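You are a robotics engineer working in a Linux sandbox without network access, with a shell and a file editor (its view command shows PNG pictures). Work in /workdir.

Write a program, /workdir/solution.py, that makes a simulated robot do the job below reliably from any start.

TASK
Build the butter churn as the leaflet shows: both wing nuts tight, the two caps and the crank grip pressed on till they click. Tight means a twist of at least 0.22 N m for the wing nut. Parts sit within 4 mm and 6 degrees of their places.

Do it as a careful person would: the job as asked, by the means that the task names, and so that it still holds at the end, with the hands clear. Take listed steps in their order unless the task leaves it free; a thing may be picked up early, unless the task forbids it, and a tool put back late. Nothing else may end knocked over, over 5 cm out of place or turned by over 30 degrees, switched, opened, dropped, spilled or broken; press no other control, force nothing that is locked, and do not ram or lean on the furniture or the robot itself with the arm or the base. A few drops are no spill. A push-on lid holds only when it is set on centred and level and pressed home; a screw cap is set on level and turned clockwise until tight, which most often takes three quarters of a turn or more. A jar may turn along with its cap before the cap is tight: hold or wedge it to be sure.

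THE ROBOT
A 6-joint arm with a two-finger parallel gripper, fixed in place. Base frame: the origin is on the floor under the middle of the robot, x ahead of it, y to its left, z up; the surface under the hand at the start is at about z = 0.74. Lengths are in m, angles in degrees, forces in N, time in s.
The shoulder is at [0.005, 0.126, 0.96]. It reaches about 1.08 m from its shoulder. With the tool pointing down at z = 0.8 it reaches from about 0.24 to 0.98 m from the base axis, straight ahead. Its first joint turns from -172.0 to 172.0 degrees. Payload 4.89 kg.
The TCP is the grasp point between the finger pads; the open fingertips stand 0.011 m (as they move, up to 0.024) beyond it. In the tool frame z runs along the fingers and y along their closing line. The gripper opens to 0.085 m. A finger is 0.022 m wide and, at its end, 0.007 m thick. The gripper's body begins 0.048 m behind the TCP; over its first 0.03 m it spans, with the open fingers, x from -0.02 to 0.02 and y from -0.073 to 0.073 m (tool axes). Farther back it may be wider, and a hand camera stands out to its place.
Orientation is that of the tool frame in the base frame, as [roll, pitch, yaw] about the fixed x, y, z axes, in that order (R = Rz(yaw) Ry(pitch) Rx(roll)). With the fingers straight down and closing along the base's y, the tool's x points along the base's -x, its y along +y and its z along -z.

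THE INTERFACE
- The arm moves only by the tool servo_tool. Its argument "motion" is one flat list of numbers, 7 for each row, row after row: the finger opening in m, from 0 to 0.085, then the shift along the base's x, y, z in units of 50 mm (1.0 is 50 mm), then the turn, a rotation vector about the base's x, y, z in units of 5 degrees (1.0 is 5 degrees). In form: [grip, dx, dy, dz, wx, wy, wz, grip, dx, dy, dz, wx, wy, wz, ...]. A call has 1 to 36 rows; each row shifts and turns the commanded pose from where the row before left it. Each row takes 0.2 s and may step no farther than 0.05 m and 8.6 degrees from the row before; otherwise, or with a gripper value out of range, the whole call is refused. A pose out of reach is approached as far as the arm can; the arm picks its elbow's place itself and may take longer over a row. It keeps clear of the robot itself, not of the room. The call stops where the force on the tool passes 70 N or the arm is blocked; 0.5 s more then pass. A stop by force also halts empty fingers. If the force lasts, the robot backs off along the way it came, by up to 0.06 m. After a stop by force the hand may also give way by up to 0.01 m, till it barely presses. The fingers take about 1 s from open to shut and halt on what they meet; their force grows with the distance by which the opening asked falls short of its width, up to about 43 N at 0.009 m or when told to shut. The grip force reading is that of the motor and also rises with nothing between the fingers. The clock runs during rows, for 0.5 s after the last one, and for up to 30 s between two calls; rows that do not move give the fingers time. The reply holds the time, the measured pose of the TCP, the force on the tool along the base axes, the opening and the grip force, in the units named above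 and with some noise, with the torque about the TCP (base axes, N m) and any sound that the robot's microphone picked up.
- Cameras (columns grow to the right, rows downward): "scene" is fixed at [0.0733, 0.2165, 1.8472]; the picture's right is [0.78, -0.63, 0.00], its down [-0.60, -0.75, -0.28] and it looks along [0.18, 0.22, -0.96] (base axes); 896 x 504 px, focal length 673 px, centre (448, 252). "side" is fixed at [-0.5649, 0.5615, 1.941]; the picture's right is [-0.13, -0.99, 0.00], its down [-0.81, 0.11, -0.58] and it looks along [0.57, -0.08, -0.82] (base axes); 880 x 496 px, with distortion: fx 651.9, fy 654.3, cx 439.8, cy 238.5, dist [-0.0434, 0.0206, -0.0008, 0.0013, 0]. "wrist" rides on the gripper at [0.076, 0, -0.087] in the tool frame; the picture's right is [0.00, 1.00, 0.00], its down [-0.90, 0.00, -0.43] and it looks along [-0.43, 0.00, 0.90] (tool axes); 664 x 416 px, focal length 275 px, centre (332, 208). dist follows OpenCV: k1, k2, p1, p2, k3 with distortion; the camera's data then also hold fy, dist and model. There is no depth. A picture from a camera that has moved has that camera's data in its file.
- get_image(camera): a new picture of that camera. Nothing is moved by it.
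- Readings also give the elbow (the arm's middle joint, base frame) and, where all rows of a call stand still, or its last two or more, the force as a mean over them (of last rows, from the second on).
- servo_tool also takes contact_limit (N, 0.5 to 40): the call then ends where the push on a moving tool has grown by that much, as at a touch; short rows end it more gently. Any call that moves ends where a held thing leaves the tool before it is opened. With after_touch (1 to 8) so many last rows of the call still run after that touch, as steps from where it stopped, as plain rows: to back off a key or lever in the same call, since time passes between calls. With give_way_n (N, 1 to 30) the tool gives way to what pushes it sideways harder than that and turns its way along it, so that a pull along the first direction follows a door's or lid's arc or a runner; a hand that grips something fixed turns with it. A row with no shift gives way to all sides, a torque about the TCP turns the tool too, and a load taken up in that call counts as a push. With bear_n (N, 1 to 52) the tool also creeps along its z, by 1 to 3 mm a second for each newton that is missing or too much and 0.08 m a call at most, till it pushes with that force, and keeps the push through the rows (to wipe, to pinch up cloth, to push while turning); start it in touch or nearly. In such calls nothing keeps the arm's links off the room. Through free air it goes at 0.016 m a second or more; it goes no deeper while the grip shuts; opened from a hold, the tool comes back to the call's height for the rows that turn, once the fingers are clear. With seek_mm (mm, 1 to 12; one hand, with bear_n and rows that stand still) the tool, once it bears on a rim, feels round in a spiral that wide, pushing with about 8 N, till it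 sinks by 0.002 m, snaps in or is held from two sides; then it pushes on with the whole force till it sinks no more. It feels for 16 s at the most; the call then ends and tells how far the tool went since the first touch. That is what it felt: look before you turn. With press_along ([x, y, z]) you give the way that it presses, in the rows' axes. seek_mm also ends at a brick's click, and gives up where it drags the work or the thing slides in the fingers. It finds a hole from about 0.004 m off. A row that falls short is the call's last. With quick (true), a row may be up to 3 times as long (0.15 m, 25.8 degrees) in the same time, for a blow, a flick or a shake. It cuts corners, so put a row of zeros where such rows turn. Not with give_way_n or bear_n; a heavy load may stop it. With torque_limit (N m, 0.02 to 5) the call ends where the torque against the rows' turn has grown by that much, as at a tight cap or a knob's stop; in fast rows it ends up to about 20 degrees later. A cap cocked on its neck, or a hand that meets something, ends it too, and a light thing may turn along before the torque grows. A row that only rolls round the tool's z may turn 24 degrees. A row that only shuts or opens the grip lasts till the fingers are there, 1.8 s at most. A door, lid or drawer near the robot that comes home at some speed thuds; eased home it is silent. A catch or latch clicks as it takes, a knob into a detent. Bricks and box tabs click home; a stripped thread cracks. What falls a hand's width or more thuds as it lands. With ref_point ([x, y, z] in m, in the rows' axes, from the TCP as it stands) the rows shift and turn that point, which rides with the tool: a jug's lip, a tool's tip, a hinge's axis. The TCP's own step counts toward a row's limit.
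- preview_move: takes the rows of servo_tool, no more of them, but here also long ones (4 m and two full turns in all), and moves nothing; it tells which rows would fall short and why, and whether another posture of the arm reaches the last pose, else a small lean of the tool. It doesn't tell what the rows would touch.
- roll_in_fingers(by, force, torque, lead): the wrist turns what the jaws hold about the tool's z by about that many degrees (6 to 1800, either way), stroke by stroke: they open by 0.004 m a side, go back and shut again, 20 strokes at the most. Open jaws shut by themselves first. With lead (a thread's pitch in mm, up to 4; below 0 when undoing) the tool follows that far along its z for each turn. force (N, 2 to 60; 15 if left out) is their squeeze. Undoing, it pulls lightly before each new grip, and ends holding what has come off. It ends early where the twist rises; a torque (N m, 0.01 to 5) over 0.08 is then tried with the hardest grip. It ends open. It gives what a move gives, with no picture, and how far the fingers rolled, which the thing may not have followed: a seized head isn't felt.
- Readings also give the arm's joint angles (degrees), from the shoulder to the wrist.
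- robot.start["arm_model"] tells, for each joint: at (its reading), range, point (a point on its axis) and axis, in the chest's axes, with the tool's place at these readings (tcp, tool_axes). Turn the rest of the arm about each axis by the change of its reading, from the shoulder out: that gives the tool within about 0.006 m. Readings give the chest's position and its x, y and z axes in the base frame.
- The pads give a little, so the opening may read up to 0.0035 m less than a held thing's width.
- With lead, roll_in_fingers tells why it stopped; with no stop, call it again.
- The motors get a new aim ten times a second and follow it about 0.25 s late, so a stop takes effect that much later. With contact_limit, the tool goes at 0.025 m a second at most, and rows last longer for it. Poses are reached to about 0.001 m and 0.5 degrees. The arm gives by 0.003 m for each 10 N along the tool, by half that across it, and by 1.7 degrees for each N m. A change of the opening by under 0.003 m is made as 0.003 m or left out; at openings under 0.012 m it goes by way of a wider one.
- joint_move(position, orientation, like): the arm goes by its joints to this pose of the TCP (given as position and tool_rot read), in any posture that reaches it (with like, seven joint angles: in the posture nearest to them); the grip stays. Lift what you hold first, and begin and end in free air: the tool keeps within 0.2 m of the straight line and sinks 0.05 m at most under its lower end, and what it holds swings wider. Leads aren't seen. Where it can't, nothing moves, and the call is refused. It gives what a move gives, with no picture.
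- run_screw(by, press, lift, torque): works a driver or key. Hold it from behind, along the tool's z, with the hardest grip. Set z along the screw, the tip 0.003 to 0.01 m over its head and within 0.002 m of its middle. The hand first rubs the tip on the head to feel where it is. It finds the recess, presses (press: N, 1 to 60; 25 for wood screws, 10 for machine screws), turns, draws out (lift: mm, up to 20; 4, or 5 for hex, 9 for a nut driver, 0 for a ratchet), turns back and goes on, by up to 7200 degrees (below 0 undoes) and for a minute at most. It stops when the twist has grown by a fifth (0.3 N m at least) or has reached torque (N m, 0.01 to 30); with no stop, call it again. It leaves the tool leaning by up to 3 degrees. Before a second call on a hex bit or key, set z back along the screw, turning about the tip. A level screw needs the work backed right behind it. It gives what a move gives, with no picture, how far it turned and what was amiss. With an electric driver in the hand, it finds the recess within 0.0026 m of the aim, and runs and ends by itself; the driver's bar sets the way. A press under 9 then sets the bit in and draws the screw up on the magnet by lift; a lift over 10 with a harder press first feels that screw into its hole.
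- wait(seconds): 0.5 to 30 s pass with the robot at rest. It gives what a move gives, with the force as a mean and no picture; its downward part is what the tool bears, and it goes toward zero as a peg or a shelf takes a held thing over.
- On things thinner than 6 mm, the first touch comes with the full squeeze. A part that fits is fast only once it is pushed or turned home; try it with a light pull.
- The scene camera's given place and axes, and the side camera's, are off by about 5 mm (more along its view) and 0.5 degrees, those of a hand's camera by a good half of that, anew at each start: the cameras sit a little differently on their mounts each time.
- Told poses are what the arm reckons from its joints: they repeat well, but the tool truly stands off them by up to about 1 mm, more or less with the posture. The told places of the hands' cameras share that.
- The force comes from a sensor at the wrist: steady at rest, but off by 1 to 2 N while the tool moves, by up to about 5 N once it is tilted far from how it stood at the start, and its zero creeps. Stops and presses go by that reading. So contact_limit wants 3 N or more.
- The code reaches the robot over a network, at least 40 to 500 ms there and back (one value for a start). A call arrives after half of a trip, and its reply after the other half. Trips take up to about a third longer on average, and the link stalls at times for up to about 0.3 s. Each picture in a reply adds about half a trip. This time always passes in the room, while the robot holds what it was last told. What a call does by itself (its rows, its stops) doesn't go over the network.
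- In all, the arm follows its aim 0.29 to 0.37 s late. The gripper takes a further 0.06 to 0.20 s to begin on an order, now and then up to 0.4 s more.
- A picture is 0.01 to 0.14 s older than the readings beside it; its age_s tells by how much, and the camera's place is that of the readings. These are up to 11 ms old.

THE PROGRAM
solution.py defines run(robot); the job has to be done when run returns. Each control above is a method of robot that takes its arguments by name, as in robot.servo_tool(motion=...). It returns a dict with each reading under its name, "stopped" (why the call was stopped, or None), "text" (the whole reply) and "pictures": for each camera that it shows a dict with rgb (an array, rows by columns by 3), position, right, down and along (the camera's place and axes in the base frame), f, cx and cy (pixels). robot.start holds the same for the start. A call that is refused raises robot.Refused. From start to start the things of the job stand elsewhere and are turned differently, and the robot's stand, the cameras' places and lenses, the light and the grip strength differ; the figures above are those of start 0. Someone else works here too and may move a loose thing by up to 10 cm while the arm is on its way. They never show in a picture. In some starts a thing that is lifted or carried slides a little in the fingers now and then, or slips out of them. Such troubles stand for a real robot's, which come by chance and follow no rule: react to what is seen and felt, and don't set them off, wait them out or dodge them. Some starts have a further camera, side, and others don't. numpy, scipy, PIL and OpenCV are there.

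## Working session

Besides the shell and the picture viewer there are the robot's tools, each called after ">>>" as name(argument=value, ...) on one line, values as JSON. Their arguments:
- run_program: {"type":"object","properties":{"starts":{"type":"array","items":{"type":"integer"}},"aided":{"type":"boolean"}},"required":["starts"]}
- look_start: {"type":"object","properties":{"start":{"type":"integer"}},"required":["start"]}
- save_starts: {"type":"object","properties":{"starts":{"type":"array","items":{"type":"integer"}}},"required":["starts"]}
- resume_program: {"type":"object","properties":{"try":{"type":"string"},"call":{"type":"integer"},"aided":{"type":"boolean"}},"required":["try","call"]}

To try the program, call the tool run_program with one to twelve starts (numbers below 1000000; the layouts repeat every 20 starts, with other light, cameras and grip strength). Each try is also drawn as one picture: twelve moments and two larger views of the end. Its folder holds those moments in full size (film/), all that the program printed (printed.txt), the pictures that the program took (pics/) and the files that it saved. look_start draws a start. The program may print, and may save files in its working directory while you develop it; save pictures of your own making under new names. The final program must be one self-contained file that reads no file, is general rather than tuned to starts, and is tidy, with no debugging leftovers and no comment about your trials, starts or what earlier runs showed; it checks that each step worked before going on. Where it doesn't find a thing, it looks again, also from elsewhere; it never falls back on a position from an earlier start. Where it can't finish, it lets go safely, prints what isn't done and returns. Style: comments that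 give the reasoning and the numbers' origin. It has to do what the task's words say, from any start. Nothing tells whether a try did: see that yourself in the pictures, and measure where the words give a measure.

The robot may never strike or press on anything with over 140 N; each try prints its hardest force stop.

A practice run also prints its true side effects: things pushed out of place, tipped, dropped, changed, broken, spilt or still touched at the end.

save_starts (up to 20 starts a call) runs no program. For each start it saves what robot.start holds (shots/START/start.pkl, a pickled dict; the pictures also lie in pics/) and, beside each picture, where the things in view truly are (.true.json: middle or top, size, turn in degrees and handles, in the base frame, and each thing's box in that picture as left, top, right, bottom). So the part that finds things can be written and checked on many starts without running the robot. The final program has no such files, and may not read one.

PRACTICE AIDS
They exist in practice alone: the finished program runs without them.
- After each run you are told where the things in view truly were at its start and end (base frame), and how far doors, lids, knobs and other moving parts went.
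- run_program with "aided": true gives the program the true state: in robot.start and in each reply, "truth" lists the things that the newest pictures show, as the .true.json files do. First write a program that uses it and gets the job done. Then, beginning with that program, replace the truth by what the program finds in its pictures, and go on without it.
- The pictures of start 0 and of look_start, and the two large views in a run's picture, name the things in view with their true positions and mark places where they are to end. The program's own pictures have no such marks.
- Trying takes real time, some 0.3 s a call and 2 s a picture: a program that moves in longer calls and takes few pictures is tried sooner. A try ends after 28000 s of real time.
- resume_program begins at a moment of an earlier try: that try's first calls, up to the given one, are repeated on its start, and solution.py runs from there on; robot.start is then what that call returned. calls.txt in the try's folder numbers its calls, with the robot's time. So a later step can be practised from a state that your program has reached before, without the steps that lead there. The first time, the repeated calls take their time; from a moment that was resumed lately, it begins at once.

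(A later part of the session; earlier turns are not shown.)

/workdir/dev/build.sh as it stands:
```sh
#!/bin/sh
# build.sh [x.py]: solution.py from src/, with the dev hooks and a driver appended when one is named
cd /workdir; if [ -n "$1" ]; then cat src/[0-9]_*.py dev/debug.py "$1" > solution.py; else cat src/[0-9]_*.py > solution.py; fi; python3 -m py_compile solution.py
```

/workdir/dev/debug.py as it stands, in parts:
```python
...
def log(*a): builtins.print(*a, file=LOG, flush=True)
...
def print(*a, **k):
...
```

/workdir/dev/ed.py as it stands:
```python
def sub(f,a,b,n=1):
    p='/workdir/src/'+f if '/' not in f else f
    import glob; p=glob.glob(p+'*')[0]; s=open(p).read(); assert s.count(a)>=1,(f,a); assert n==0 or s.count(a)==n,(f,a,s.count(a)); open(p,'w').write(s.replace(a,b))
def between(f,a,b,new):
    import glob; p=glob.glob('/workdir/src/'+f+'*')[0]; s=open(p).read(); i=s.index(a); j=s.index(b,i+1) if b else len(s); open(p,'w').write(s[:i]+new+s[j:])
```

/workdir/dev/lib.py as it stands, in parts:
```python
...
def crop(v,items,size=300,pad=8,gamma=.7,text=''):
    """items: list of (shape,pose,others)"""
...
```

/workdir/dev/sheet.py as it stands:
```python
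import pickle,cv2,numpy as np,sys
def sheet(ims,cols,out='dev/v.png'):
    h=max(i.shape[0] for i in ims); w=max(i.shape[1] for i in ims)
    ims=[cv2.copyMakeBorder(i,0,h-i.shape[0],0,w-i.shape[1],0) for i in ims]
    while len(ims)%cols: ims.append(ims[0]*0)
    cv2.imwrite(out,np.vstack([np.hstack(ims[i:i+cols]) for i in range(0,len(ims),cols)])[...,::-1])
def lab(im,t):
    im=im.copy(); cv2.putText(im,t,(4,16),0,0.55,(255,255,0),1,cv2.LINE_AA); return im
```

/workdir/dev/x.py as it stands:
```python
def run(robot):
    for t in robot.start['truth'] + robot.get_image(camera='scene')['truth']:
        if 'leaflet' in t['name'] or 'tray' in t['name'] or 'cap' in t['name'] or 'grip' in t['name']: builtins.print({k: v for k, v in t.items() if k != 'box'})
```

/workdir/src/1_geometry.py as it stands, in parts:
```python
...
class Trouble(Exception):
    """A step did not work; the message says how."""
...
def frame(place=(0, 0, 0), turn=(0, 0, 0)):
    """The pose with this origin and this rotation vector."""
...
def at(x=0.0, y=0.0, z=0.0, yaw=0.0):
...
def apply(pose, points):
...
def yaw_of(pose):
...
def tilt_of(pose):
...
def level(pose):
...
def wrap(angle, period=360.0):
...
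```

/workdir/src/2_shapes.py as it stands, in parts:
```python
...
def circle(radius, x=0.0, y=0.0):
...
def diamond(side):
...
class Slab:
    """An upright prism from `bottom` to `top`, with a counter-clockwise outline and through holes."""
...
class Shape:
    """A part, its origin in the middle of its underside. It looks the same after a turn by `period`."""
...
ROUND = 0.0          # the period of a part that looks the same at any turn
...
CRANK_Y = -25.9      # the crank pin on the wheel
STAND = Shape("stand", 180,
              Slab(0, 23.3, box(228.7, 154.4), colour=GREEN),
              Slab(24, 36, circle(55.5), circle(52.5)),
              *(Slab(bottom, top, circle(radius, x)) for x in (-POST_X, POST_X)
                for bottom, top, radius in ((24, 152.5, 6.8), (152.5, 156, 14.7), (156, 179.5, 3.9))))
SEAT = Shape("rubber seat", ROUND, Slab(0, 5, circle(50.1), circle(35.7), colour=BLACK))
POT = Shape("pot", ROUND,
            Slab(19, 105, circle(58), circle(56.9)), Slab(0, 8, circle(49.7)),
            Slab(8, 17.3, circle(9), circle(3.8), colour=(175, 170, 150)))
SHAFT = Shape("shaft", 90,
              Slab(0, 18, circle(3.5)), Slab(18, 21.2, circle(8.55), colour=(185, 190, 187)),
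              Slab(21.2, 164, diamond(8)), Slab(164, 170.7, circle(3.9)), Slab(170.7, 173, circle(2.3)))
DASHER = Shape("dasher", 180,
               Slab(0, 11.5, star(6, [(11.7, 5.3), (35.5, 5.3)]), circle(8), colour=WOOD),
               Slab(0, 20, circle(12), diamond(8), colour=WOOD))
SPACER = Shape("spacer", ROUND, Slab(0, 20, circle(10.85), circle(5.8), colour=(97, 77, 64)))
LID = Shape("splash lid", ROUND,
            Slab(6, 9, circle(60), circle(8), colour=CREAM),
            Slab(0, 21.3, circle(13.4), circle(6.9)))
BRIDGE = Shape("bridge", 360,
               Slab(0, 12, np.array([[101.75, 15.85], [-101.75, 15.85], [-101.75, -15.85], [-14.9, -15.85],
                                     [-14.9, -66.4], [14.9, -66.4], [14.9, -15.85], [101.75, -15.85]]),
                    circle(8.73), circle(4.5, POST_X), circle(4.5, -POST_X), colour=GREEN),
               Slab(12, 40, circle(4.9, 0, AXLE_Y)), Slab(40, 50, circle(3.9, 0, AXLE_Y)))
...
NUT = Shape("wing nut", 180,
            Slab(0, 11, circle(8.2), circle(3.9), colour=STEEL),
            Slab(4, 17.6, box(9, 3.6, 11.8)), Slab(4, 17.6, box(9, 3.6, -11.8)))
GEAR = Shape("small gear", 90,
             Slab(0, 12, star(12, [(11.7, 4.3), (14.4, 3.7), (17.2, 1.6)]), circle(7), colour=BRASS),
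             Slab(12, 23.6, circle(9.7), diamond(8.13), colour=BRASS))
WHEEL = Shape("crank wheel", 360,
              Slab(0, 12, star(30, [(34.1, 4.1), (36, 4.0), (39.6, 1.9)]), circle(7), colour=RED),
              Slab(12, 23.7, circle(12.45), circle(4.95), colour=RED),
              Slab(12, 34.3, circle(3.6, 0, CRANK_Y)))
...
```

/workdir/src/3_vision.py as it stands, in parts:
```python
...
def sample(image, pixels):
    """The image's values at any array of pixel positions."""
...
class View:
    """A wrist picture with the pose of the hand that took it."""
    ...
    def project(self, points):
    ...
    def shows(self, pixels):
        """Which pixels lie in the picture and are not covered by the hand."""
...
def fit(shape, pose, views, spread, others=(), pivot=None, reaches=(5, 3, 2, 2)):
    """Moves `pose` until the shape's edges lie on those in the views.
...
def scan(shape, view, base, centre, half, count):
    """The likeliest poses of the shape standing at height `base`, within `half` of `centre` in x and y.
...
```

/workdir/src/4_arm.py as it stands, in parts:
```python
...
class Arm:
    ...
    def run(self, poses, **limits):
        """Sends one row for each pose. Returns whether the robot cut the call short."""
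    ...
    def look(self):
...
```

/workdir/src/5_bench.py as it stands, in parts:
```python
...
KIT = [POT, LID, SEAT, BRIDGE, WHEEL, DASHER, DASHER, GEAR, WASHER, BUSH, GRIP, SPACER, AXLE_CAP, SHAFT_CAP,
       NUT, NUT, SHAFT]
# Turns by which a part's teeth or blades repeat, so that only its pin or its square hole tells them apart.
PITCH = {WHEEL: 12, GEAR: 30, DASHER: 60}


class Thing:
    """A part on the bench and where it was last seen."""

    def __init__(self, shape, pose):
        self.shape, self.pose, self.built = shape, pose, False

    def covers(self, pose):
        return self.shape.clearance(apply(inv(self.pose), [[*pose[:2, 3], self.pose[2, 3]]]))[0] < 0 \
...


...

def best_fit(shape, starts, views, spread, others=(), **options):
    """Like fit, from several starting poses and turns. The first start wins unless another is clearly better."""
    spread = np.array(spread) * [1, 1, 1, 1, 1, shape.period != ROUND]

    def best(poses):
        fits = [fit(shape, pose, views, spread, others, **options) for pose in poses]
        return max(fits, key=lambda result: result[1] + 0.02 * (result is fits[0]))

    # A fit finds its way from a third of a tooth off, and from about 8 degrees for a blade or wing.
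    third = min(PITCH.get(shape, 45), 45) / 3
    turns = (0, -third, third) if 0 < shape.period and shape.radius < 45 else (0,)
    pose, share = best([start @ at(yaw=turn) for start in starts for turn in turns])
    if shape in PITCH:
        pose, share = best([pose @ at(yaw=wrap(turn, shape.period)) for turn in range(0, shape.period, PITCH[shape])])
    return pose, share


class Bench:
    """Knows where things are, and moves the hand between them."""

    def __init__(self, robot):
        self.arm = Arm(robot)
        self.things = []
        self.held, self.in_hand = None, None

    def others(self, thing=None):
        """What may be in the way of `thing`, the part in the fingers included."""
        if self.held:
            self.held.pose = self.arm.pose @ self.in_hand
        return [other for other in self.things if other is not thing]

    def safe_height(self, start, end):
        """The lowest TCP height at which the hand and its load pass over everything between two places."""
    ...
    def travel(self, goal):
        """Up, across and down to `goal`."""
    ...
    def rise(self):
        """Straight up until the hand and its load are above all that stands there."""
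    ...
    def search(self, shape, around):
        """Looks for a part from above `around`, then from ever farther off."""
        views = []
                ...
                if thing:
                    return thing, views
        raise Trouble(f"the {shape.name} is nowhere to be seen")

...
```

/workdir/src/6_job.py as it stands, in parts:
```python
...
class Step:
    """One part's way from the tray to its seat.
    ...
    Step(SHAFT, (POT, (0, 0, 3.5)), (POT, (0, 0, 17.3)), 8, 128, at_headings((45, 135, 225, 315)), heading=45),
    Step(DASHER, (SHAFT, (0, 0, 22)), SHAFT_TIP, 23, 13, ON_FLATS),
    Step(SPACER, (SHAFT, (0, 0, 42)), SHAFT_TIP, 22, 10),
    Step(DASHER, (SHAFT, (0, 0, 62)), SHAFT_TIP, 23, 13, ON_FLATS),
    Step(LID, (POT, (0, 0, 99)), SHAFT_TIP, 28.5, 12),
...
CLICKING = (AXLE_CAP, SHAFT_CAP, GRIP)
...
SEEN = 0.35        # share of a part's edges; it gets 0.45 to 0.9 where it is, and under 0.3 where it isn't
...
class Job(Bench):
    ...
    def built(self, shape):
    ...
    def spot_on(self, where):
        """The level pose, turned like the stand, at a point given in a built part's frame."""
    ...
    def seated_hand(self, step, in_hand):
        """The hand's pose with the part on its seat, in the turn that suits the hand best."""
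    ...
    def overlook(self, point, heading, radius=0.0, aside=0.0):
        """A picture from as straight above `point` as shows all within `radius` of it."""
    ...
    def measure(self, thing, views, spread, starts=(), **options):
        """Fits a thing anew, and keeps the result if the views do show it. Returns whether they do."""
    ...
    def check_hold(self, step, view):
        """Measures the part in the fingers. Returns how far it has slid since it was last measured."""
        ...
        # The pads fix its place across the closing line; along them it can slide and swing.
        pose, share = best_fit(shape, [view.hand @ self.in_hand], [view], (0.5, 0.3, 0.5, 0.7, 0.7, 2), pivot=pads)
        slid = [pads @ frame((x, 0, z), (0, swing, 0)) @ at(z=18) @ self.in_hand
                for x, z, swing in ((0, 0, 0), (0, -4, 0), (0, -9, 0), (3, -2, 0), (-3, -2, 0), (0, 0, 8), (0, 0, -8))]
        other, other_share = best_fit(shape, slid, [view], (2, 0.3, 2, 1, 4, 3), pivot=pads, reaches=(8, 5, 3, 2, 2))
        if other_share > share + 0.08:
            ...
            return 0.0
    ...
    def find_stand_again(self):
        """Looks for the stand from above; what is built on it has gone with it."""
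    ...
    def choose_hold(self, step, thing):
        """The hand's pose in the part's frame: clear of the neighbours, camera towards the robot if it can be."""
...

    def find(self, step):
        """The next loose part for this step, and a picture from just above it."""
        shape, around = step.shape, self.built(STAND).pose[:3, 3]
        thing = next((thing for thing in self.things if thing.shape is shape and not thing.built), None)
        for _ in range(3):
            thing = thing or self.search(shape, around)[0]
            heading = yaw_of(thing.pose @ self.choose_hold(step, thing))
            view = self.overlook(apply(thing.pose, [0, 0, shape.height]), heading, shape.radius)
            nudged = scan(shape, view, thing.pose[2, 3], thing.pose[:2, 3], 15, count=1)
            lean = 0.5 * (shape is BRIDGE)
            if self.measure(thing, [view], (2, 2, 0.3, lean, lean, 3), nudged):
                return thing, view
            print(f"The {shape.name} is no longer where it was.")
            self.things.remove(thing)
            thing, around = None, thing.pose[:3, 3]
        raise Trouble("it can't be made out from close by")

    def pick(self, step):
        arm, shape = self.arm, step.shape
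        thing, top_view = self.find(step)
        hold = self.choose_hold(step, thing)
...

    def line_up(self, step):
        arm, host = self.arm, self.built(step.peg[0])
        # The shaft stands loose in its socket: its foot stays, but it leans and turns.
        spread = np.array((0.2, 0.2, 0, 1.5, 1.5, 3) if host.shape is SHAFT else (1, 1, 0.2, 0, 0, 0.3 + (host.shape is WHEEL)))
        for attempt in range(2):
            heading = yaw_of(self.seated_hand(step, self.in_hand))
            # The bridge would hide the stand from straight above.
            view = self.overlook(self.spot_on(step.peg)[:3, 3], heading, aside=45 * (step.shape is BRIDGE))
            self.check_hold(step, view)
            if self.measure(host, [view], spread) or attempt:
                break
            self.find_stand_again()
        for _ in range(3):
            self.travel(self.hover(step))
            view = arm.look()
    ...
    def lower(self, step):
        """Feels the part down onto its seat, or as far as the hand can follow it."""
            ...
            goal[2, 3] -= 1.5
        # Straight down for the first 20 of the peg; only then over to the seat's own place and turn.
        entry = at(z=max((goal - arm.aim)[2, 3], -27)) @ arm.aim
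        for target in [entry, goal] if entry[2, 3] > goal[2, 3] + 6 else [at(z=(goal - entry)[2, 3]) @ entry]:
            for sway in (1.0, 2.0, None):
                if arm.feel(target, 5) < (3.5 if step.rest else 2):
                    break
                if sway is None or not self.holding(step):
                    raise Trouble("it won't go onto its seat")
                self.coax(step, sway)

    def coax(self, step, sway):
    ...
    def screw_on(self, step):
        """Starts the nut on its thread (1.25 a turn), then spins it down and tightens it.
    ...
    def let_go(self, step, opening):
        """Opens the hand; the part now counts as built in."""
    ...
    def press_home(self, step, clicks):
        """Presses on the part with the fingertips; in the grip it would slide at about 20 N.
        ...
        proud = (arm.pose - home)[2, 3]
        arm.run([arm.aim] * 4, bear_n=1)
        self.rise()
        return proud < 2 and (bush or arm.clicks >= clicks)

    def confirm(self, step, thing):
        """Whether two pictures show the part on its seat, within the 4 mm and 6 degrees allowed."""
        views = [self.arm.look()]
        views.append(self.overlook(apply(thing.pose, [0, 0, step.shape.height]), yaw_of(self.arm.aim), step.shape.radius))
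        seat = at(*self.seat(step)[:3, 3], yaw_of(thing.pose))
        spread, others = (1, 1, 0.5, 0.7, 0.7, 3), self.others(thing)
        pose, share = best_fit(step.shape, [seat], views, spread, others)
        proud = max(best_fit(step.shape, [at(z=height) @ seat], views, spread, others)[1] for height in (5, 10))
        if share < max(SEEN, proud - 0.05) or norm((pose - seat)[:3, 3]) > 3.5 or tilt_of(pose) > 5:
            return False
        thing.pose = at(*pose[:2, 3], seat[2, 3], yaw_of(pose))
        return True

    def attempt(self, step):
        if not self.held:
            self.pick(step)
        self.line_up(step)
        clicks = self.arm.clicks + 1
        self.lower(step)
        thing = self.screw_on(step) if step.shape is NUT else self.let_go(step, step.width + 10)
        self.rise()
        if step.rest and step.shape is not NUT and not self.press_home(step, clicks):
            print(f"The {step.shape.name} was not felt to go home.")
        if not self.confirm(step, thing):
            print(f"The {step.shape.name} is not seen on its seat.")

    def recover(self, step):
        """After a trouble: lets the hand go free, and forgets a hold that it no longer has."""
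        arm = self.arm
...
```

```bash
cd /workdir; for s in 2 7; do echo "--- $s"; sed -n '1,/^== 13/p' runs/022_start$s/log.txt | grep "^==\|^!!\|confirm\|line_up shaft\|short lower\|short press" | cut -c1-150 | sed 's/  */ /g'; done
```

```text
--- 2
== 0 call 21 real 155 sim clock: 42.2 clicks 0
 short lower 0.0 [-0.5 0.4]
 11 confirm rubber seat v[15, 16] 0.65 [549.71 506.43 764.13 0.91 -0.11 -58.3 ] d [-0.6 0.09 0.05 0.91 -0.11 0. ]
== 1 call 41 real 200 sim clock: 113.0 clicks 0
 short lower 0.7 [ 0.03 -0.1 ]
 25 confirm pot v[22, 23] 0.66 [551.46 506.5 769.29 0.53 -0.01 -73.4 ] d [ 0.71 0.41 0.02 0.53 -0.01 -0. ]
== 2 call 62 real 238 sim clock: 154.8 clicks 0
 short lower 0.6 [0.24 0.25]
 39 confirm shaft v[29, 30] 0.68 [551.46 506.82 773.5 0.25 -0.07 -46.5 ] d [ 0.13 0.16 0.75 0.25 -0.07 1.65]
== 3 call 86 real 279 sim clock: 204.5 clicks 0
 49 line_up shaft v[34] 0.73 [551.54 506.82 772.74 0.26 -0.13 -48.04] d [ 0.08 0. 0. 0.26 -0.13 -1.55]
 52 line_up shaft v[35] 0.58 [551.53 506.84 772.74 0.05 -0.23 -48.08] d [-0.01 0.01 -0. -0.21 -0.1 -0.04]
 short lower 0.5 [ 0.4 -0.36]
 short lower 0.4 [-0.23 0.2 ]
 53 confirm dasher v[36, 37] 0.69 [551. 506.97 793.8 -0.44 0.1 131.87] d [-0.46 0.08 -0.95 -0.44 0.1 0.21]
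== 4 call 108 real 325 sim clock: 250.1 clicks 0
 63 line_up shaft v[41] 0.72 [551.53 506.83 772.74 0.2 -0.11 -48.33] d [-0.01 -0. -0. 0.15 0.12 -0.25]
 66 line_up shaft v[42] 0.77 [551.52 506.84 772.74 -0.08 -0.23 -48.31] d [-0.01 0.01 -0. -0.28 -0.12 0.02]
 short lower 0.6 [ 0.51 -0.55]
 short lower 0.3 [0.21 0.35]
 67 confirm spacer v[43, 44] 0.69 [551.43 506.51 814.94 -0.06 -0.07 11.5 ] d [-0.02 -0.5 0.19 -0.06 -0.07 0. ]
== 5 call 131 real 370 sim clock: 296.8 clicks 0
 77 line_up shaft v[48] 0.44 [551.52 506.85 772.74 0.09 -0.11 -48.35] d [ 0. 0. -0. 0.17 0.12 -0.03]
 80 line_up shaft v[49] 0.72 [551.52 506.85 772.74 0.18 -0.23 -48.27] d [-0. 0. -0. 0.09 -0.12 0.08]
 short lower -0.0 [ 0.41 -0.15]
 short lower -0.1 [-0.09 0.33]
 81 confirm dasher v[50, 51] 0.78 [550.65 506.76 833.99 0.16 -0.26 -48.86] d [-0.56 -0.14 -0.75 0.16 -0.26 -0.66]
== 6 call 152 real 416 sim clock: 340.8 clicks 0
 91 line_up shaft v[55] 0.74 [551.52 506.84 772.74 0.16 -0.12 -48.33] d [-0. -0. -0. -0.02 0.11 -0.06]
 94 line_up shaft v[56] 0.00 [551.52 506.84 772.74 0.16 -0.12 -48.33] d [0. 0. 0. 0. 0. 0.]
 short lower -0.0 [ 0.21 -0.45]
 short lower 0.2 [-0.07 -0.47]
 95 confirm splash lid v[57, 58] 0.84 [551.46 506.72 868.17 0.79 -0.2 -33.4 ] d [ 0.13 0.06 -0.07 0.79 -0.2 -0. ]
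== 7 call 173 real 457 sim clock: 385.2 clicks 0
 short lower 0.5 [0.61 0.25]
 short lower 1.0 [ 0.24 -0.32]
 109 confirm bridge v[64, 65] 0.77 [551.01 507.54 896.6 0.01 -0.02 -48.21] d [ 0.24 0.33 0.27 0.01 -0.02 0.09]
== 8 call 195 real 507 sim clock: 435.4 clicks 0
 short lower 0.2 [ 0.11 -0.35]
 short lower -0.1 [-0.23 -0.52]
 123 confirm thrust washer v[71, 72] 0.84 [511.78 471.94 908.04 0.04 -0.24 26.4 ] d [-0.35 -0.7 -0.35 0.04 -0.24 0. ]
== 9 call 217 real 553 sim clock: 478.9 clicks 0
 133 line_up shaft v[76] 0.70 [551.51 506.84 772.74 0.21 0.03 -49.63] d [-0. -0. -0. 0.05 0.15 -1.3 ]
 136 line_up shaft v[77] 0.65 [551.51 506.84 772.74 0.04 -0.03 -49.59] d [-0. 0. 0. -0.17 -0.06 0.04]
 short lower -0.4 [ 0. -0.14]
 short lower 1.6 [ 0.17 -0.17]
 short press_home 1.5 [ 0.35 -0.05]
 137 confirm flanged bush v[78, 79] 0.81 [551.98 507.37 900.31 0.2 -0.33 11.5 ] d [ 0.73 -0.28 -0.08 0.2 -0.33 -0. ]
== 10 call 250 real 645 sim clock: 541.8 clicks 0
 short lower 1.6 [-0.25 0.05]
 151 confirm wing nut v[85, 86] 0.63 [607.62 443.73 908.22 -0.53 0.14 109.68] d [ 0.46 -0.15 -0.06 -0.53 0.14 1.48]
== 11 call 304 real 897 sim clock: 692.6 clicks 0
 short lower 1.7 [-0.01 -0.2 ]
 165 confirm wing nut v[92, 93] 0.59 [494.16 570.36 908.27 -0.55 0.14 115.6 ] d [ 0.6 -0.41 0.04 -0.55 0.14 4.6 ]
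== 12 call 361 real 1167 sim clock: 849.6 clicks 0
 175 line_up shaft v[97] 0.66 [551.51 506.84 772.74 -0.09 0.04 -49.16] d [ 0. 0. 0. -0.13 0.07 0.43]
 178 line_up shaft v[98] 0.32 [551.51 506.84 772.74 -0.02 -0.03 -49.18] d [-0. 0. 0. 0.07 -0.07 -0.02]
 short lower -0.3 [ 0.1 -0.1]
 short lower 0.0 [-0.04 0.34]
 179 confirm small gear v[99, 100] 0.80 [551.13 507.76 912.08 -0.43 -0.28 42. ] d [-0.12 0.1 -0.32 -0.43 -0.28 -0.09]
== 13 call 382 real 1213 sim clock: 890.5 clicks 0
--- 7
== 0 call 21 real 154 sim clock: 40.2 clicks 0
 short lower 0.5 [-0.2 0.4]
 11 confirm rubber seat v[15, 16] 0.67 [263.17 488.18 763.79 0.44 0.57 -90.3 ] d [ 0.15 -0.24 -0.38 0.44 0.57 -0. ]
== 1 call 41 real 197 sim clock: 110.1 clicks 0
 short lower 0.3 [ 0.5 -0.1]
 25 confirm pot v[22, 23] 0.66 [264.04 487.79 769.16 0.53 -0.02 -90.3 ] d [ 0.7 -0.22 -0.08 0.53 -0.02 0. ]
== 2 call 61 real 234 sim clock: 150.3 clicks 0
 short lower 1.0 [-0.1 0.4]
 39 confirm shaft v[29, 30] 0.67 [264.47 487.74 773.2 0.37 -0.13 -47.4 ] d [ 0.73 -0.14 0.52 0.37 -0.13 2.78]
== 3 call 81 real 269 sim clock: 192.1 clicks 0
 49 line_up shaft v[34] 0.74 [263.91 487.95 772.68 0.26 -0.03 -48.24] d [-0.56 0.22 -0. 0.26 -0.03 -0.84]
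 52 line_up shaft v[35] 0.76 [263.91 487.96 772.68 0.03 -0.05 -48.33] d [ 0. 0.01 0. -0.23 -0.01 -0.09]
 short lower 0.2 [0.23 0.53]
 short lower 0.4 [ 0.19 -0.11]
 53 confirm dasher v[36, 37] 0.71 [263.8 488.41 794.07 -0.23 0.58 129.18] d [-0.09 0.45 -0.61 -0.23 0.58 -0.35]
== 4 call 103 real 315 sim clock: 235.9 clicks 0
 63 line_up shaft v[41] 0.83 [263.88 488.05 772.68 0.12 0.03 -49.2 ] d [-0.03 0.09 -0. 0.09 0.08 -0.87]
 66 line_up shaft v[42] 0.82 [263.88 488.05 772.68 -0.18 -0.06 -49.22] d [-0. 0. 0. -0.3 -0.09 -0.02]
 short lower 0.4 [-0.26 0.24]
 short lower -0.1 [0.04 0.18]
 67 confirm spacer v[43, 44] 0.74 [263.91 487.86 814.87 -0.1 -0.09 -5.3 ] d [-0.04 -0.31 0.19 -0.1 -0.09 -0. ]
== 5 call 125 real 354 sim clock: 278.0 clicks 0
 77 line_up shaft v[48] 0.59 [264.14 487.91 772.68 0.16 -0.12 -67.33] d [ 0.26 -0.14 -0. 0.34 -0.06 -18.11]
 80 line_up shaft v[49] 0.53 [264.14 487.91 772.68 0.34 -0.36 -67.22] d [-0. 0. -0. 0.17 -0.24 0.11]
 short lower 7.6 [ 0.64 -0.06]
 short lower 0.0 [ 0.54 -0.36]
 short lower -0.2 [-0.04 0.48]
 81 confirm dasher v[50, 51] 0.76 [264.03 488.22 833.84 -0.13 0.2 132.79] d [ 0.38 0.09 -0.84 -0.13 0.2 3.43]
== 6 call 148 real 417 sim clock: 324.1 clicks 0
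 91 line_up shaft v[55] 0.75 [264.14 487.9 772.68 0.07 0.02 -52.93] d [-0. -0.01 0. -0.27 0.38 14.29]
 94 line_up shaft v[56] 0.00 [264.14 487.9 772.68 0.07 0.02 -52.93] d [0. 0. 0. 0. 0. 0.]
 short lower -0.1 [ 0.43 -0.02]
 short lower 0.5 [-0.36 0.04]
 95 confirm splash lid v[57, 58] 0.87 [263.7 487.82 867.97 0.54 0.05 -50.3 ] d [-0.04 -0.07 -0.21 0.54 0.05 0. ]
== 7 call 170 real 456 sim clock: 368.5 clicks 0
 short lower 0.1 [-0.01 0.11]
 short lower 0.6 [0.18 0.18]
 109 confirm bridge v[64, 65] 0.78 [263.44 488.85 896.91 -0.08 -0.23 -50.28] d [ 0.4 -0.25 0.66 -0.08 -0.23 0.05]
== 8 call 196 real 506 sim clock: 423.0 clicks 0
 short lower 0.2 [ 0.19 -0.09]
 short lower -0.2 [ 0.43 -0.13]
 123 confirm thrust washer v[71, 72] 0.82 [223.08 455.33 907.86 -0.02 -0.26 9.4 ] d [ 0.18 -0.24 -0.56 -0.02 -0.26 0. ]
== 9 call 217 real 546 sim clock: 462.6 clicks 0
 133 line_up shaft v[76] 0.71 [264.08 487.88 772.68 0.08 -0.08 -50.94] d [-0.06 -0.03 -0. 0.02 -0.09 1.99]
 136 line_up shaft v[77] 0.68 [264.08 487.88 772.68 -0.11 -0.05 -50.96] d [ 0. 0. 0. -0.19 0.03 -0.02]
 short lower 0.0 [-0.13 -0.15]
 short lower 1.3 [-0.06 0.14]
 short press_home 1.3 [0.26 0.23]
 137 confirm flanged bush v[78, 79] 0.81 [264.03 489.25 900.02 0.01 0. -5.2 ] d [ 0.79 0.08 -0.4 0.01 0. 0. ]
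== 10 call 248 real 626 sim clock: 518.7 clicks 0
 short lower 2.4 [ 0.16 -0.64]
 151 confirm wing nut v[85, 86] 0.62 [317.59 423.51 907.8 -0.26 0.03 118.14] d [ 0.62 -0.41 -0.47 -0.26 0.03 2.44]
== 11 call 308 real 882 sim clock: 677.2 clicks 0
 short lower 1.5 [-0.04 0.2 ]
 165 confirm wing nut v[92, 93] 0.63 [209.67 554.48 908.15 -0.19 0.35 104.24] d [ 0.72 -0.17 -0.1 -0.19 0.35 5.04]
== 12 call 365 real 1158 sim clock: 830.2 clicks 0
 175 line_up shaft v[97] 0.72 [264.07 487.89 772.68 -0.09 -0.32 -52.05] d [-0.01 0.01 -0. 0.02 -0.27 -1.1 ]
 178 line_up shaft v[98] 0.01 [264.07 487.89 772.68 -0.15 -0.43 -52.06] d [-0. 0. -0. -0.06 -0.1 -0. ]
 short lower 0.2 [0.18 0.2 ]
 short lower 0.1 [0.04 0.54]
 179 confirm small gear v[99, 100] 0.82 [262.97 489.32 912.1 -0.54 -0.48 39.67] d [-0.27 0.15 -0.32 -0.54 -0.48 -0.29]
== 13 call 388 real 1209 sim clock: 872.1 clicks 0
```

```bash
cd /workdir/dev && cat > t.py <<'E'
from lib import *
SH={s.name:s for s in [STAND,*KIT]}
def load(r):
    V,C,m=pickle.load(open(f'/workdir/runs/{r}/views.pkl','rb')); L=[l.split() for l in open(f'/workdir/runs/{r}/log.txt') if l[:2]=='  ' and l[2].isdigit()]
    return (lambda n:View(V[n][0],V[n][1],m,V[n][2])),C,L
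TIP=Shape("tip",90,*SHAFT.slabs[2:])
for r in ('022_start2','022_start7','022_start3'):
    vw,C,L=load(r); print(r)
    for l in L:
        i=int(l[0]); n,name,pose,oth,share,first=C[i]; sh=SH[name]; oth=[Thing(SH[k],p) for k,p in oth]
        if sh in PITCH and l[1] in('find','confirm'):
            v=vw(n); tell=Shape('',sh.period,sh.slabs[-1])
            sc=[fit(tell,pose@at(yaw=t),[v],(.3,.3,0,0,0,.5),reaches=(2,))[1] for t in range(0,sh.period,PITCH[sh])]
            o=np.argsort(sc)[::-1][:3]; print('  ',l[1],name,n,[(round(wrap(yaw_of(pose)+k*PITCH[sh])),round(sc[k],2)) for k in o])
        if sh is SHAFT and (l[1]=='confirm' or l[1]=='line_up' and C[i-3][1]!='shaft'):
            v=vw(n); base=level(first); t=time.time()
            c=scan(TIP,v,base[2,3],base[:2,3],14,3)
            st=[first]+[at(*base[:3,3])@frame(turn=np.degrees(np.cross([0,0,1],(p-base)[:3,3]))/170)@at(yaw=yaw_of(first)) for p in c]
            f=[fit(sh,p,[v],(.3,.3,0,1,1,3),oth) for p in st]
            print('  ',l[1],'shaft',n,[f'{(apply(p,[0,0,173])-p[:3,3])[:2].round(1)} {yaw_of(p):.0f} {s:.2f}' for p,s in f])
E
python3 t.py
```

```text
022_start2
   confirm shaft 30 ['[-0.3 -0.3] -48 0.64', '[-0.3 -0.3] -48 0.64', '[-8.5  6.3] -49 0.31', '[ 3.8 -8. ] -49 0.27']
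   find dasher 31 [(135, np.float64(0.88)), (-105, np.float64(0.75)), (-165, np.float64(0.73))]
   line_up shaft 34 ['[-0.9 -0.2] -48 0.73', '[-1.  -0.2] -48 0.72', '[-8.2  5.6] -48 0.36', '[3.1 6.2] -49 0.35']
   confirm dasher 37 [(132, np.float64(0.72)), (-108, np.float64(0.71)), (-168, np.float64(0.7))]
   line_up shaft 41 ['[-0.7 -0.1] -48 0.72', '[-0.7 -0.2] -48 0.72', '[-0.3 16.6] -49 0.30', '[18.5 -1.4] -50 0.29']
   find dasher 45 [(-45, np.float64(0.74)), (15, np.float64(0.67)), (75, np.float64(0.67))]
   line_up shaft 48 ['[-0.4  0.1] -48 0.44', '[-1.  -0.4] -48 0.45', '[17.5 -1.3] -51 0.23', '[ 5.3 -8.4] -47 0.34']
   confirm dasher 51 [(-49, np.float64(0.65)), (71, np.float64(0.64)), (11, np.float64(0.63))]
   line_up shaft 55 ['[-0.6 -0.1] -48 0.74', '[-0.6 -0.1] -48 0.73', '[8.6 6.5] -50 0.28', '[-12.9   6.9] -48 0.21']
   line_up shaft 76 ['[-0.4 -0.5] -50 0.70', '[-0.4 -0.5] -50 0.69', '[ -2.1 -22.9] -48 0.16', '[-23.3   1.1] -49 0.20']
   find small gear 94 [(39, np.float64(0.65)), (99, np.float64(0.52)), (69, np.float64(0.51))]
   line_up shaft 97 ['[0.3 0.1] -49 0.66', '[0.3 0.1] -49 0.67', '[ -1.8 -23. ] -50 0.20', '[-23.3   1.2] -49 0.16']
   confirm small gear 100 [(42, np.float64(0.61)), (102, np.float64(0.55)), (72, np.float64(0.55))]
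   find crank wheel 101 [(-57, np.float64(0.35)), (147, np.float64(0.22)), (99, np.float64(0.22))]
   find crank wheel 103 [(-58, np.float64(0.36)), (62, np.float64(0.09)), (26, np.float64(0.09))]
   confirm crank wheel 109 [(84, np.float64(0.73)), (60, np.float64(0.2)), (48, np.float64(0.15))]
   line_up shaft 120 ['[-1.1  0.9] -49 0.47', '[-1.1  0.9] -49 0.47', '[12.   8.2] -50 0.29', '[12.  -0.8] -53 0.41']
022_start7
   confirm shaft 30 ['[-0.2 -0.3] -50 0.83', '[-0.2 -0.3] -50 0.83', '[-0.8 -8.9] -48 0.38', '[-10.    0.1] -49 0.41']
   find dasher 31 [(144, np.float64(0.86)), (-96, np.float64(0.74)), (-156, np.float64(0.73))]
   line_up shaft 34 ['[-0.3 -0.6] -50 0.78', '[-0.3 -0.6] -50 0.76', '[-0.4 -8.8] -43 0.38', '[5.4 3.7] -52 0.43']
   confirm dasher 37 [(129, np.float64(0.7)), (-171, np.float64(0.7)), (-111, np.float64(0.69))]
   line_up shaft 41 ['[-0.2 -0.4] -49 0.83', '[ 1.  12.9] -47 0.38', '[-0.2 -0.4] -49 0.84', '[16.7 -5.5] -44 0.28']
   find dasher 45 [(144, np.float64(0.75)), (-96, np.float64(0.67)), (-156, np.float64(0.67))]
   line_up shaft 48 ['[-0.3 -0. ] -48 0.52', '[  4.1 -11. ] -47 0.32', '[-10.    4.4] -51 0.29', '[-4.2 -6.9] -50 0.28']
   confirm dasher 51 [(133, np.float64(0.64)), (-107, np.float64(0.63)), (-167, np.float64(0.61))]
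   line_up shaft 55 ['[-2.6  0.1] -66 0.45', '[-0.1 -0.2] -60 0.63', '[13.7 -8.4] -67 0.26', '[-13.1   6.8] -64 0.39']
   line_up shaft 76 ['[-0.3  0.1] -51 0.71', '[-0.3  0.1] -51 0.71', '[-23.4   1.2] -53 0.17', '[ -3.4 -23.7] -53 0.21']
   find small gear 94 [(42, np.float64(0.65)), (72, np.float64(0.53)), (102, np.float64(0.51))]
   line_up shaft 97 ['[-0.4  0.9] -52 0.71', '[-0.4  1. ] -52 0.70', '[-22.2   3. ] -53 0.20', '[ 5.7 -0. ] -52 0.34']
   confirm small gear 100 [(40, np.float64(0.6)), (70, np.float64(0.53)), (100, np.float64(0.53))]
   find crank wheel 101 [(-48, np.float64(0.75)), (-36, np.float64(0.38)), (84, np.float64(0.17))]
   confirm crank wheel 107 [(106, np.float64(0.68)), (-62, np.float64(0.23)), (118, np.float64(0.2))]
   line_up shaft 118 ['[-1.2  1.5] -53 0.58', '[-1.2  1.5] -53 0.58', '[12.6 -0.7] -50 0.43', '[11.3  5.7] -52 0.32']
022_start3
   confirm shaft 30 ['[-1.7 -0.5] -49 0.44', '[-9.8  2.6] -52 0.37', '[-3.6 -0.6] -53 0.60', '[1.8 4.9] -50 0.38']
   find dasher 31 [(137, np.float64(0.85)), (-163, np.float64(0.74)), (-103, np.float64(0.74))]
   line_up shaft 34 ['[-0.5 -0.9] -51 0.40', '[-10.9   0.9] -52 0.36', '[  0.4 -12.1] -52 0.24', '[-4.3 -6.2] -53 0.72']
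```

```bash
cd /workdir/dev && cat > t.py <<'E'
from lib import *
SH={s.name:s for s in [STAND,*KIT]}
def load(r):
    V,C,m=pickle.load(open(f'/workdir/runs/{r}/views.pkl','rb'))
    return (lambda n:View(V[n][0],V[n][1],m,V[n][2])),C
ims=[]
for r,i,y in (('022_start2',182,-57.5),('022_start2',185,-57.5),('022_start7',182,-48.5),('022_start2',196,84)):
    vw,C=load(r); n,name,pose,oth,share,first=C[i]
    ims.append(crop(vw(n),[(WHEEL,at(*pose[:3,3],y),[])],330))
sheet(ims,4,'v.png')
E
python3 t.py
```

```text
(no output)
```

View /workdir/dev/v.png

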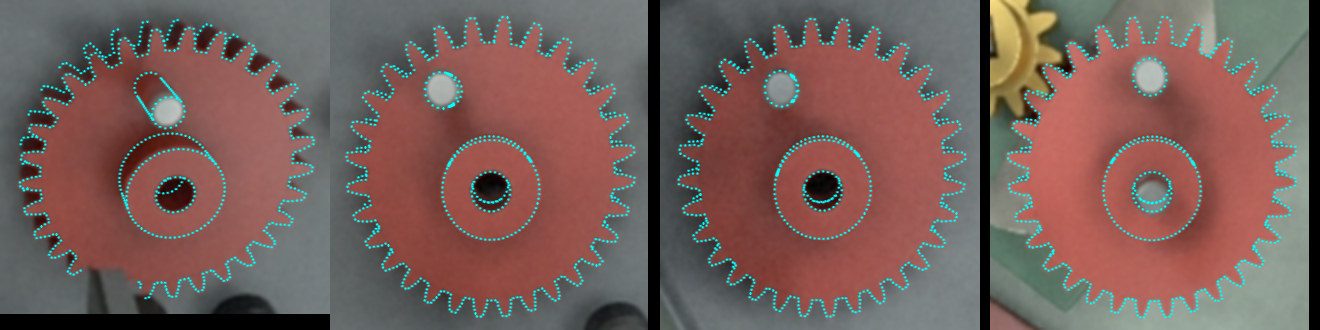

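```bash
cd /workdir/dev && cat > t.py <<'E'
from ed import *
sub('5_','''# Turns by which a part's teeth or blades repeat, so that only its pin or its square hole tells them apart.
PITCH = {WHEEL: 12, GEAR: 30, DASHER: 60}
''','''# Turns by which a part's teeth or blades repeat, and the pin or square hole that tells these turns apart.
PITCH = {WHEEL: 12, GEAR: 30, DASHER: 60}
TELLTALE = {WHEEL: Slab(34.3, 34.3, circle(3.6, 0, CRANK_Y)), GEAR: Slab(23.6, 23.6, diamond(8.13)),
            DASHER: Slab(20, 20, diamond(8))}
''')
between('5_','def best_fit(','class Bench','''def best_fit(shape, starts, views, spread, others=(), **options):
    """Like fit, from several starting poses. The first start wins unless another is clearly better."""
    spread = np.array(spread) * [1, 1, 1, 1, 1, shape.period != ROUND]
    fits = [fit(shape, pose, views, spread, others, **options) for pose in starts]
    return max(fits, key=lambda result: result[1] + 0.02 * (result is fits[0]))


def with_turns(shape, poses):
    """The poses, each also turned either way: a fit bridges only a third of a tooth, or about 8 degrees."""
    third = min(PITCH.get(shape, 45), 45) / 3
    turns = (0, -third, third) if 0 < shape.period and shape.radius < 45 else (0,)
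    return [pose @ at(yaw=turn) for pose in poses for turn in turns]


def true_turn(shape, pose, view):
    """Of the turns in which its teeth or blades look alike, the one that a view from above shows."""
    if shape not in PITCH:
        return pose
    telltale = Shape(shape.name, shape.period, TELLTALE[shape])
    return max((pose @ at(yaw=turn) for turn in range(0, shape.period, PITCH[shape])),
               key=lambda twin: fit(telltale, twin, [view], (0.3, 0.3, 0.5, 0, 0, 0.5), reaches=(2, 2))[1])


def leans(pose, view):
    """Poses that the shaft may have: it stands loose in its socket, with its tip up to 14 off either way."""
    upright = level(pose)
    tips = scan(Shape("tip", 90, *SHAFT.slabs[2:]), view, upright[2, 3], upright[:2, 3], 14, count=8)
    turns = [np.degrees(np.cross([0, 0, 1], (tip - upright)[:3, 3])) / SHAFT.height for tip in tips]
    return [frame(upright[:3, 3], turn) @ at(yaw=yaw_of(upright)) for turn in [(0, 0, 0), *turns]]


''')
sub('5_','raise Trouble(f"the {shape.name} is nowhere to be seen")','raise Trouble("it is nowhere to be seen" if shape is not STAND else "the stand is nowhere to be seen")')
sub('6_','Step(DASHER, (SHAFT, (0, 0, 22))','Step(DASHER, (POT, (0, 0, 25))')
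sub('6_','Step(SPACER, (SHAFT, (0, 0, 42))','Step(SPACER, (POT, (0, 0, 45))')
sub('6_','Step(DASHER, (SHAFT, (0, 0, 62))','Step(DASHER, (POT, (0, 0, 65))')
sub('6_','best_fit(shape, [view.hand @ self.in_hand], [view], (0.5, 0.3, 0.5, 0.7, 0.7, 2), pivot=pads)','best_fit(shape, [view.hand @ self.in_hand], [view], (0.5, 0.3, 0.5, 0.7, 0.7, 2), pivot=pads)')
sub('6_','best_fit(shape, slid, [view], (2, 0.3, 2, 1, 4, 3), pivot=pads, reaches=(8, 5, 3, 2, 2))','best_fit(shape, with_turns(shape, slid), [view], (2, 0.3, 2, 1, 4, 3), pivot=pads,\n                                      reaches=(8, 5, 3, 2, 2))')
between('6_','    def find(self, step):','    def pick(self','''    def find(self, step):
        """The next loose part for this step, and a picture from just above it."""
        shape, around = step.shape, self.built(STAND).pose[:3, 3]
        thing = next((thing for thing in self.things if thing.shape is shape and not thing.built), None)
        for _ in range(5):
            thing = thing or self.search(shape, around)[0]
            before, lean = thing.pose, 0.5 * (shape is BRIDGE)
            heading = yaw_of(before @ self.choose_hold(step, thing))
            view = self.overlook(apply(before, [0, 0, shape.height]), heading, shape.radius)
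            starts = with_turns(shape, [before, *scan(shape, view, before[2, 3], before[:2, 3], 15, count=1)])
            if not self.measure(thing, [view], (2, 2, 0.3, lean, lean, 3), starts):
                print(f"The {shape.name} is no longer where it was.")
                self.things.remove(thing)
                thing, around = None, before[:3, 3]
            elif norm((thing.pose - before)[:3, 3]) < 8:   # else the picture is a slanted one, and is taken anew
                thing.pose = true_turn(shape, thing.pose, view)
                return thing, view
        raise Trouble("it can't be made out from close by")

''')
between('6_','    def line_up(self, step):','        for _ in range(3):\n            self.travel(self.hover','''    def line_up(self, step):
        arm, host = self.arm, self.built(step.peg[0])
        # The shaft stands loose in its socket: its foot stays, but it leans and turns.
        spread = np.array((0.3, 0.3, 0, 1.5, 1.5, 3) if host.shape is SHAFT else (1, 1, 0.2, 0, 0, 0.3 + (host.shape is WHEEL)))
        free = host.shape is SHAFT and not any(thing.shape is LID and thing.built for thing in self.things)
        for attempt in range(2):
            peg, heading = self.spot_on(step.peg)[:3, 3], yaw_of(self.seated_hand(step, self.in_hand))
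            # A slanted view shows a free shaft's lean; and the bridge would hide the stand from straight above.
            views = [self.overlook(peg, heading, aside=aside) for aside in ((40, 0) if free else (45 * (step.shape is BRIDGE),))]
            self.check_hold(step, views[-1])
            if self.measure(host, views, spread, leans(host.pose, views[-1]) if free else ()) or attempt:
                break
            self.find_stand_again()
''')
between('6_','        # Straight down for the first 20 of the peg','            for sway in (1.0','''        # Straight down for the first 20 of the peg; only then over to the seat's own place and turn.
        down, over = (goal - arm.aim)[2, 3], (goal - arm.aim)[:2, 3]
        if down > -33:
            ways = [at(z=down)]
        elif norm(over) < 2.5:
            ways = [at(z=-27)]
        else:   # a leaning shaft is stood upright by its round tip, before the square meets the hole
            ways = [at(z=-13), at(*over, -14), at(*over, -27)]
        for target in [way @ arm.aim for way in ways] + [goal] * (down <= -33):
''')
sub('6_','''        arm.run([arm.aim] * 4, bear_n=1)
        self.rise()
''','''        arm.run([arm.aim] * 4, bear_n=1)
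        # As the load leaves the fingers the robot may stop, taking it for a lost part; a plain run shrugs that off.
        arm.run([at(z=height) @ arm.aim for height in (6, 12, 12)])
        self.rise()
''')
between('6_','    def confirm(self','    def recover(','''    def confirm(self, step, thing):
        """Whether two pictures show the part on its seat, within the 4 mm and 6 degrees allowed."""
        shape, views = step.shape, [self.arm.look()]
        views.append(self.overlook(apply(thing.pose, [0, 0, shape.height]), yaw_of(self.arm.aim), shape.radius))
        seat = at(*self.seat(step)[:3, 3], yaw_of(thing.pose))
        # The dark gap round the rubber seat makes it look larger, and so higher, than it is.
        spread = (1, 1, 0.1, 0.3, 0.3, 0) if shape is SEAT else (1, 1, 0.5, 0.7, 0.7, 3)
        starts = leans(seat, views[1]) if shape is SHAFT else [seat, at(z=8) @ seat, at(z=16) @ seat]
        pose, share = best_fit(shape, starts[:1] if shape is SEAT else starts, views, spread, self.others(thing))
        if share < SEEN or norm((pose - seat)[:3, 3]) > 3.5 or tilt_of(pose) > 5:
            return False
        thing.pose = pose if shape is SHAFT else at(*pose[:2, 3], seat[2, 3], yaw_of(pose))
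        return shape is not WHEEL or abs(wrap(yaw_of(true_turn(shape, pose, views[1])) - yaw_of(self.seat(step)))) < 5

    def attempt(self, step):
        if not self.held:
            self.pick(step)
        self.line_up(step)
        clicks = self.arm.clicks + 1
        self.lower(step)
        thing = self.screw_on(step) if step.shape is NUT else self.let_go(step, step.width + 10)
        self.rise()
        if step.rest and step.shape is not NUT and not self.press_home(step, clicks):
            print(f"The {step.shape.name} was not felt to go home.")
        if step.shape not in CLICKING and not self.confirm(step, thing):
            print(f"The {step.shape.name} is not seen on its seat.")

''')
E
python3 t.py && cat > t.py <<'E'
from lib import *
SH={s.name:s for s in [STAND,*KIT]}
def load(r):
    V,C,m=pickle.load(open(f'/workdir/runs/{r}/views.pkl','rb')); L=[l.split() for l in open(f'/workdir/runs/{r}/log.txt') if l[:2]=='  ' and l[2].isdigit()]
    return (lambda n:View(V[n][0],V[n][1],m,V[n][2])),C,L
for r in ('022_start2','022_start7','022_start3'):
    vw,C,L=load(r); print(r)
    for l in L:
        i=int(l[0]); n,name,pose,oth,share,first=C[i]; sh=SH[name]; oth=[Thing(SH[k],p) for k,p in oth]
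        if sh in PITCH and (l[1]=='find' or l[1]=='confirm' and sh is WHEEL):
            v=vw(n); tell=Shape('',sh.period,TELLTALE[sh])
            sc=[fit(tell,pose@at(yaw=t),[v],(.3,.3,.5,0,0,.5),reaches=(2,2))[1] for t in range(0,sh.period,PITCH[sh])]
            o=np.argsort(sc)[::-1][:3]; print('  ',l[1],name,n,[f'{wrap(yaw_of(pose)+k*PITCH[sh]):.0f} {sc[k]:.2f}' for k in o])
        if sh is SHAFT and r=='022_start3' and l[1] in('confirm','line_up') and n%2==0:
            vs=[vw(n)]+([vw(n-1)] if l[1]=='confirm' else []); first=at(*first[:3,3],-50)
            p,s=best_fit(sh,leans(first,vs[0]),vs,(.3,.3,0,1.5,1.5,3),oth); print(l[1],n,(apply(p,[0,0,173])-p[:3,3])[:2].round(1),yaw_of(p),s)
E
python3 t.py; ./build.sh dev/full.py
```

```text
022_start2
   find dasher 31 ['135 0.82', '-165 0.28', '-105 0.24']
   find dasher 45 ['-45 0.55', '75 0.24', '15 0.23']
   find small gear 94 ['39 0.66', '99 0.26', '69 0.23']
   find crank wheel 101 ['-57 0.34', '135 0.29', '147 0.29']
   find crank wheel 103 ['-58 0.26', '26 0.16', '74 0.15']
   confirm crank wheel 109 ['84 0.41', '-72 0.20', '-156 0.18']
022_start7
   find dasher 31 ['144 0.80', '-96 0.26', '-156 0.23']
   find dasher 45 ['144 0.51', '-156 0.21', '-96 0.20']
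   find small gear 94 ['42 0.64', '102 0.25', '72 0.24']
   find crank wheel 101 ['-48 0.52', '96 0.26', '84 0.23']
   confirm crank wheel 107 ['106 0.42', '-62 0.20', '-158 0.19']
022_start3
confirm 30 [-4.8 -6.4] -51.72363608922435 0.7245834960946392
   find dasher 31 ['137 0.78', '-163 0.23', '-103 0.23']
line_up 34 [-4.3 -6.2] -52.96290195595271 0.7172671964639331
line_up 36 [ -7.7 -10.1] -49.2370026610693 0.7504865244772969
line_up 38 [ -7.7 -11.2] -51.45926227643797 0.7123639046523631
line_up 40 [ -7.4 -11.6] -48.987574176750336 0.6837269268553849
line_up 42 [ -6.7 -12.4] -47.15655567304196 0.7243315754141346
```

```bash
cd /workdir/dev && cat > t2.py <<'E'
from ed import *
between('5_',"# Turns by which a part's teeth",'class Thing','''PITCH = {WHEEL: 12, GEAR: 30, DASHER: 60}   # turns by which a part's teeth or blades repeat


''')
between('5_','def true_turn(','def leans(','''def true_turn(shape, pose, view):
    """Of the turns in which its teeth or blades look alike, the one whose pin or square hole a view from above shows."""
    twins = [pose @ at(yaw=turn) for turn in range(0, shape.period, PITCH[shape])]
    if shape is WHEEL:   # the steel pin mirrors the red wheel, but for its top
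        top = np.c_[circle(2, 0, CRANK_Y), np.full(72, shape.height)]
        colours = np.array([sample(view.image, view.project(apply(twin, top))).mean(0) for twin in twins])
        return twins[np.argmin(colours[:, 0] / colours.sum(1))]
    hole = Shape("hole", 90, Slab(shape.height, shape.height, diamond(8.1)))
    return max(twins, key=lambda twin: fit(hole, twin, [view], (0.3, 0.3, 0.5, 0, 0, 0.5), reaches=(2, 2))[1])


''')
sub('6_','                thing.pose = true_turn(shape, thing.pose, view)\n','                if shape in PITCH:\n                    thing.pose = true_turn(shape, thing.pose, view)\n')
E
python3 t2.py && cat > t.py <<'E'
from lib import *
SH={s.name:s for s in [STAND,*KIT]}
def load(r):
    V,C,m=pickle.load(open(f'/workdir/runs/{r}/views.pkl','rb')); L=[l.split() for l in open(f'/workdir/runs/{r}/log.txt') if l[:2]=='  ' and l[2].isdigit()]
    return (lambda n:View(V[n][0],V[n][1],m,V[n][2])),C,L
for r in ('022_start2','022_start7'):
    vw,C,L=load(r); print(r)
    for l in L:
        i=int(l[0]); n,name,pose,oth,share,first=C[i]; sh=SH[name]
        if sh in PITCH and (l[1]=='find' or l[1]=='confirm' and sh is WHEEL):
            print('  ',l[1],name,n,round(yaw_of(true_turn(sh,pose,vw(n)))))
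            if sh is WHEEL:
                view=vw(n);top = np.c_[circle(2, 0, CRANK_Y), np.full(72, sh.height)]
                c=np.array([sample(view.image, view.project(apply(pose@at(yaw=t), top))).mean(0) for t in range(0,360,12)]); print(np.sort(c[:,0]/c.sum(1))[:5])
E
python3 t.py; ./build.sh dev/full.py
```

```text
022_start2
   find dasher 31 135
   find dasher 45 -45
   find small gear 94 39
   find crank wheel 101 135
[0.31 0.31 0.32 0.32 0.32]
   find crank wheel 103 -58
[0.33 0.48 0.51 0.51 0.52]
   confirm crank wheel 109 84
[0.32 0.45 0.46 0.47 0.47]
022_start7
   find dasher 31 144
   find dasher 45 144
   find small gear 94 42
   find crank wheel 101 -48
[0.32 0.5  0.5  0.5  0.51]
   confirm crank wheel 107 106
[0.32 0.45 0.46 0.46 0.48]
```

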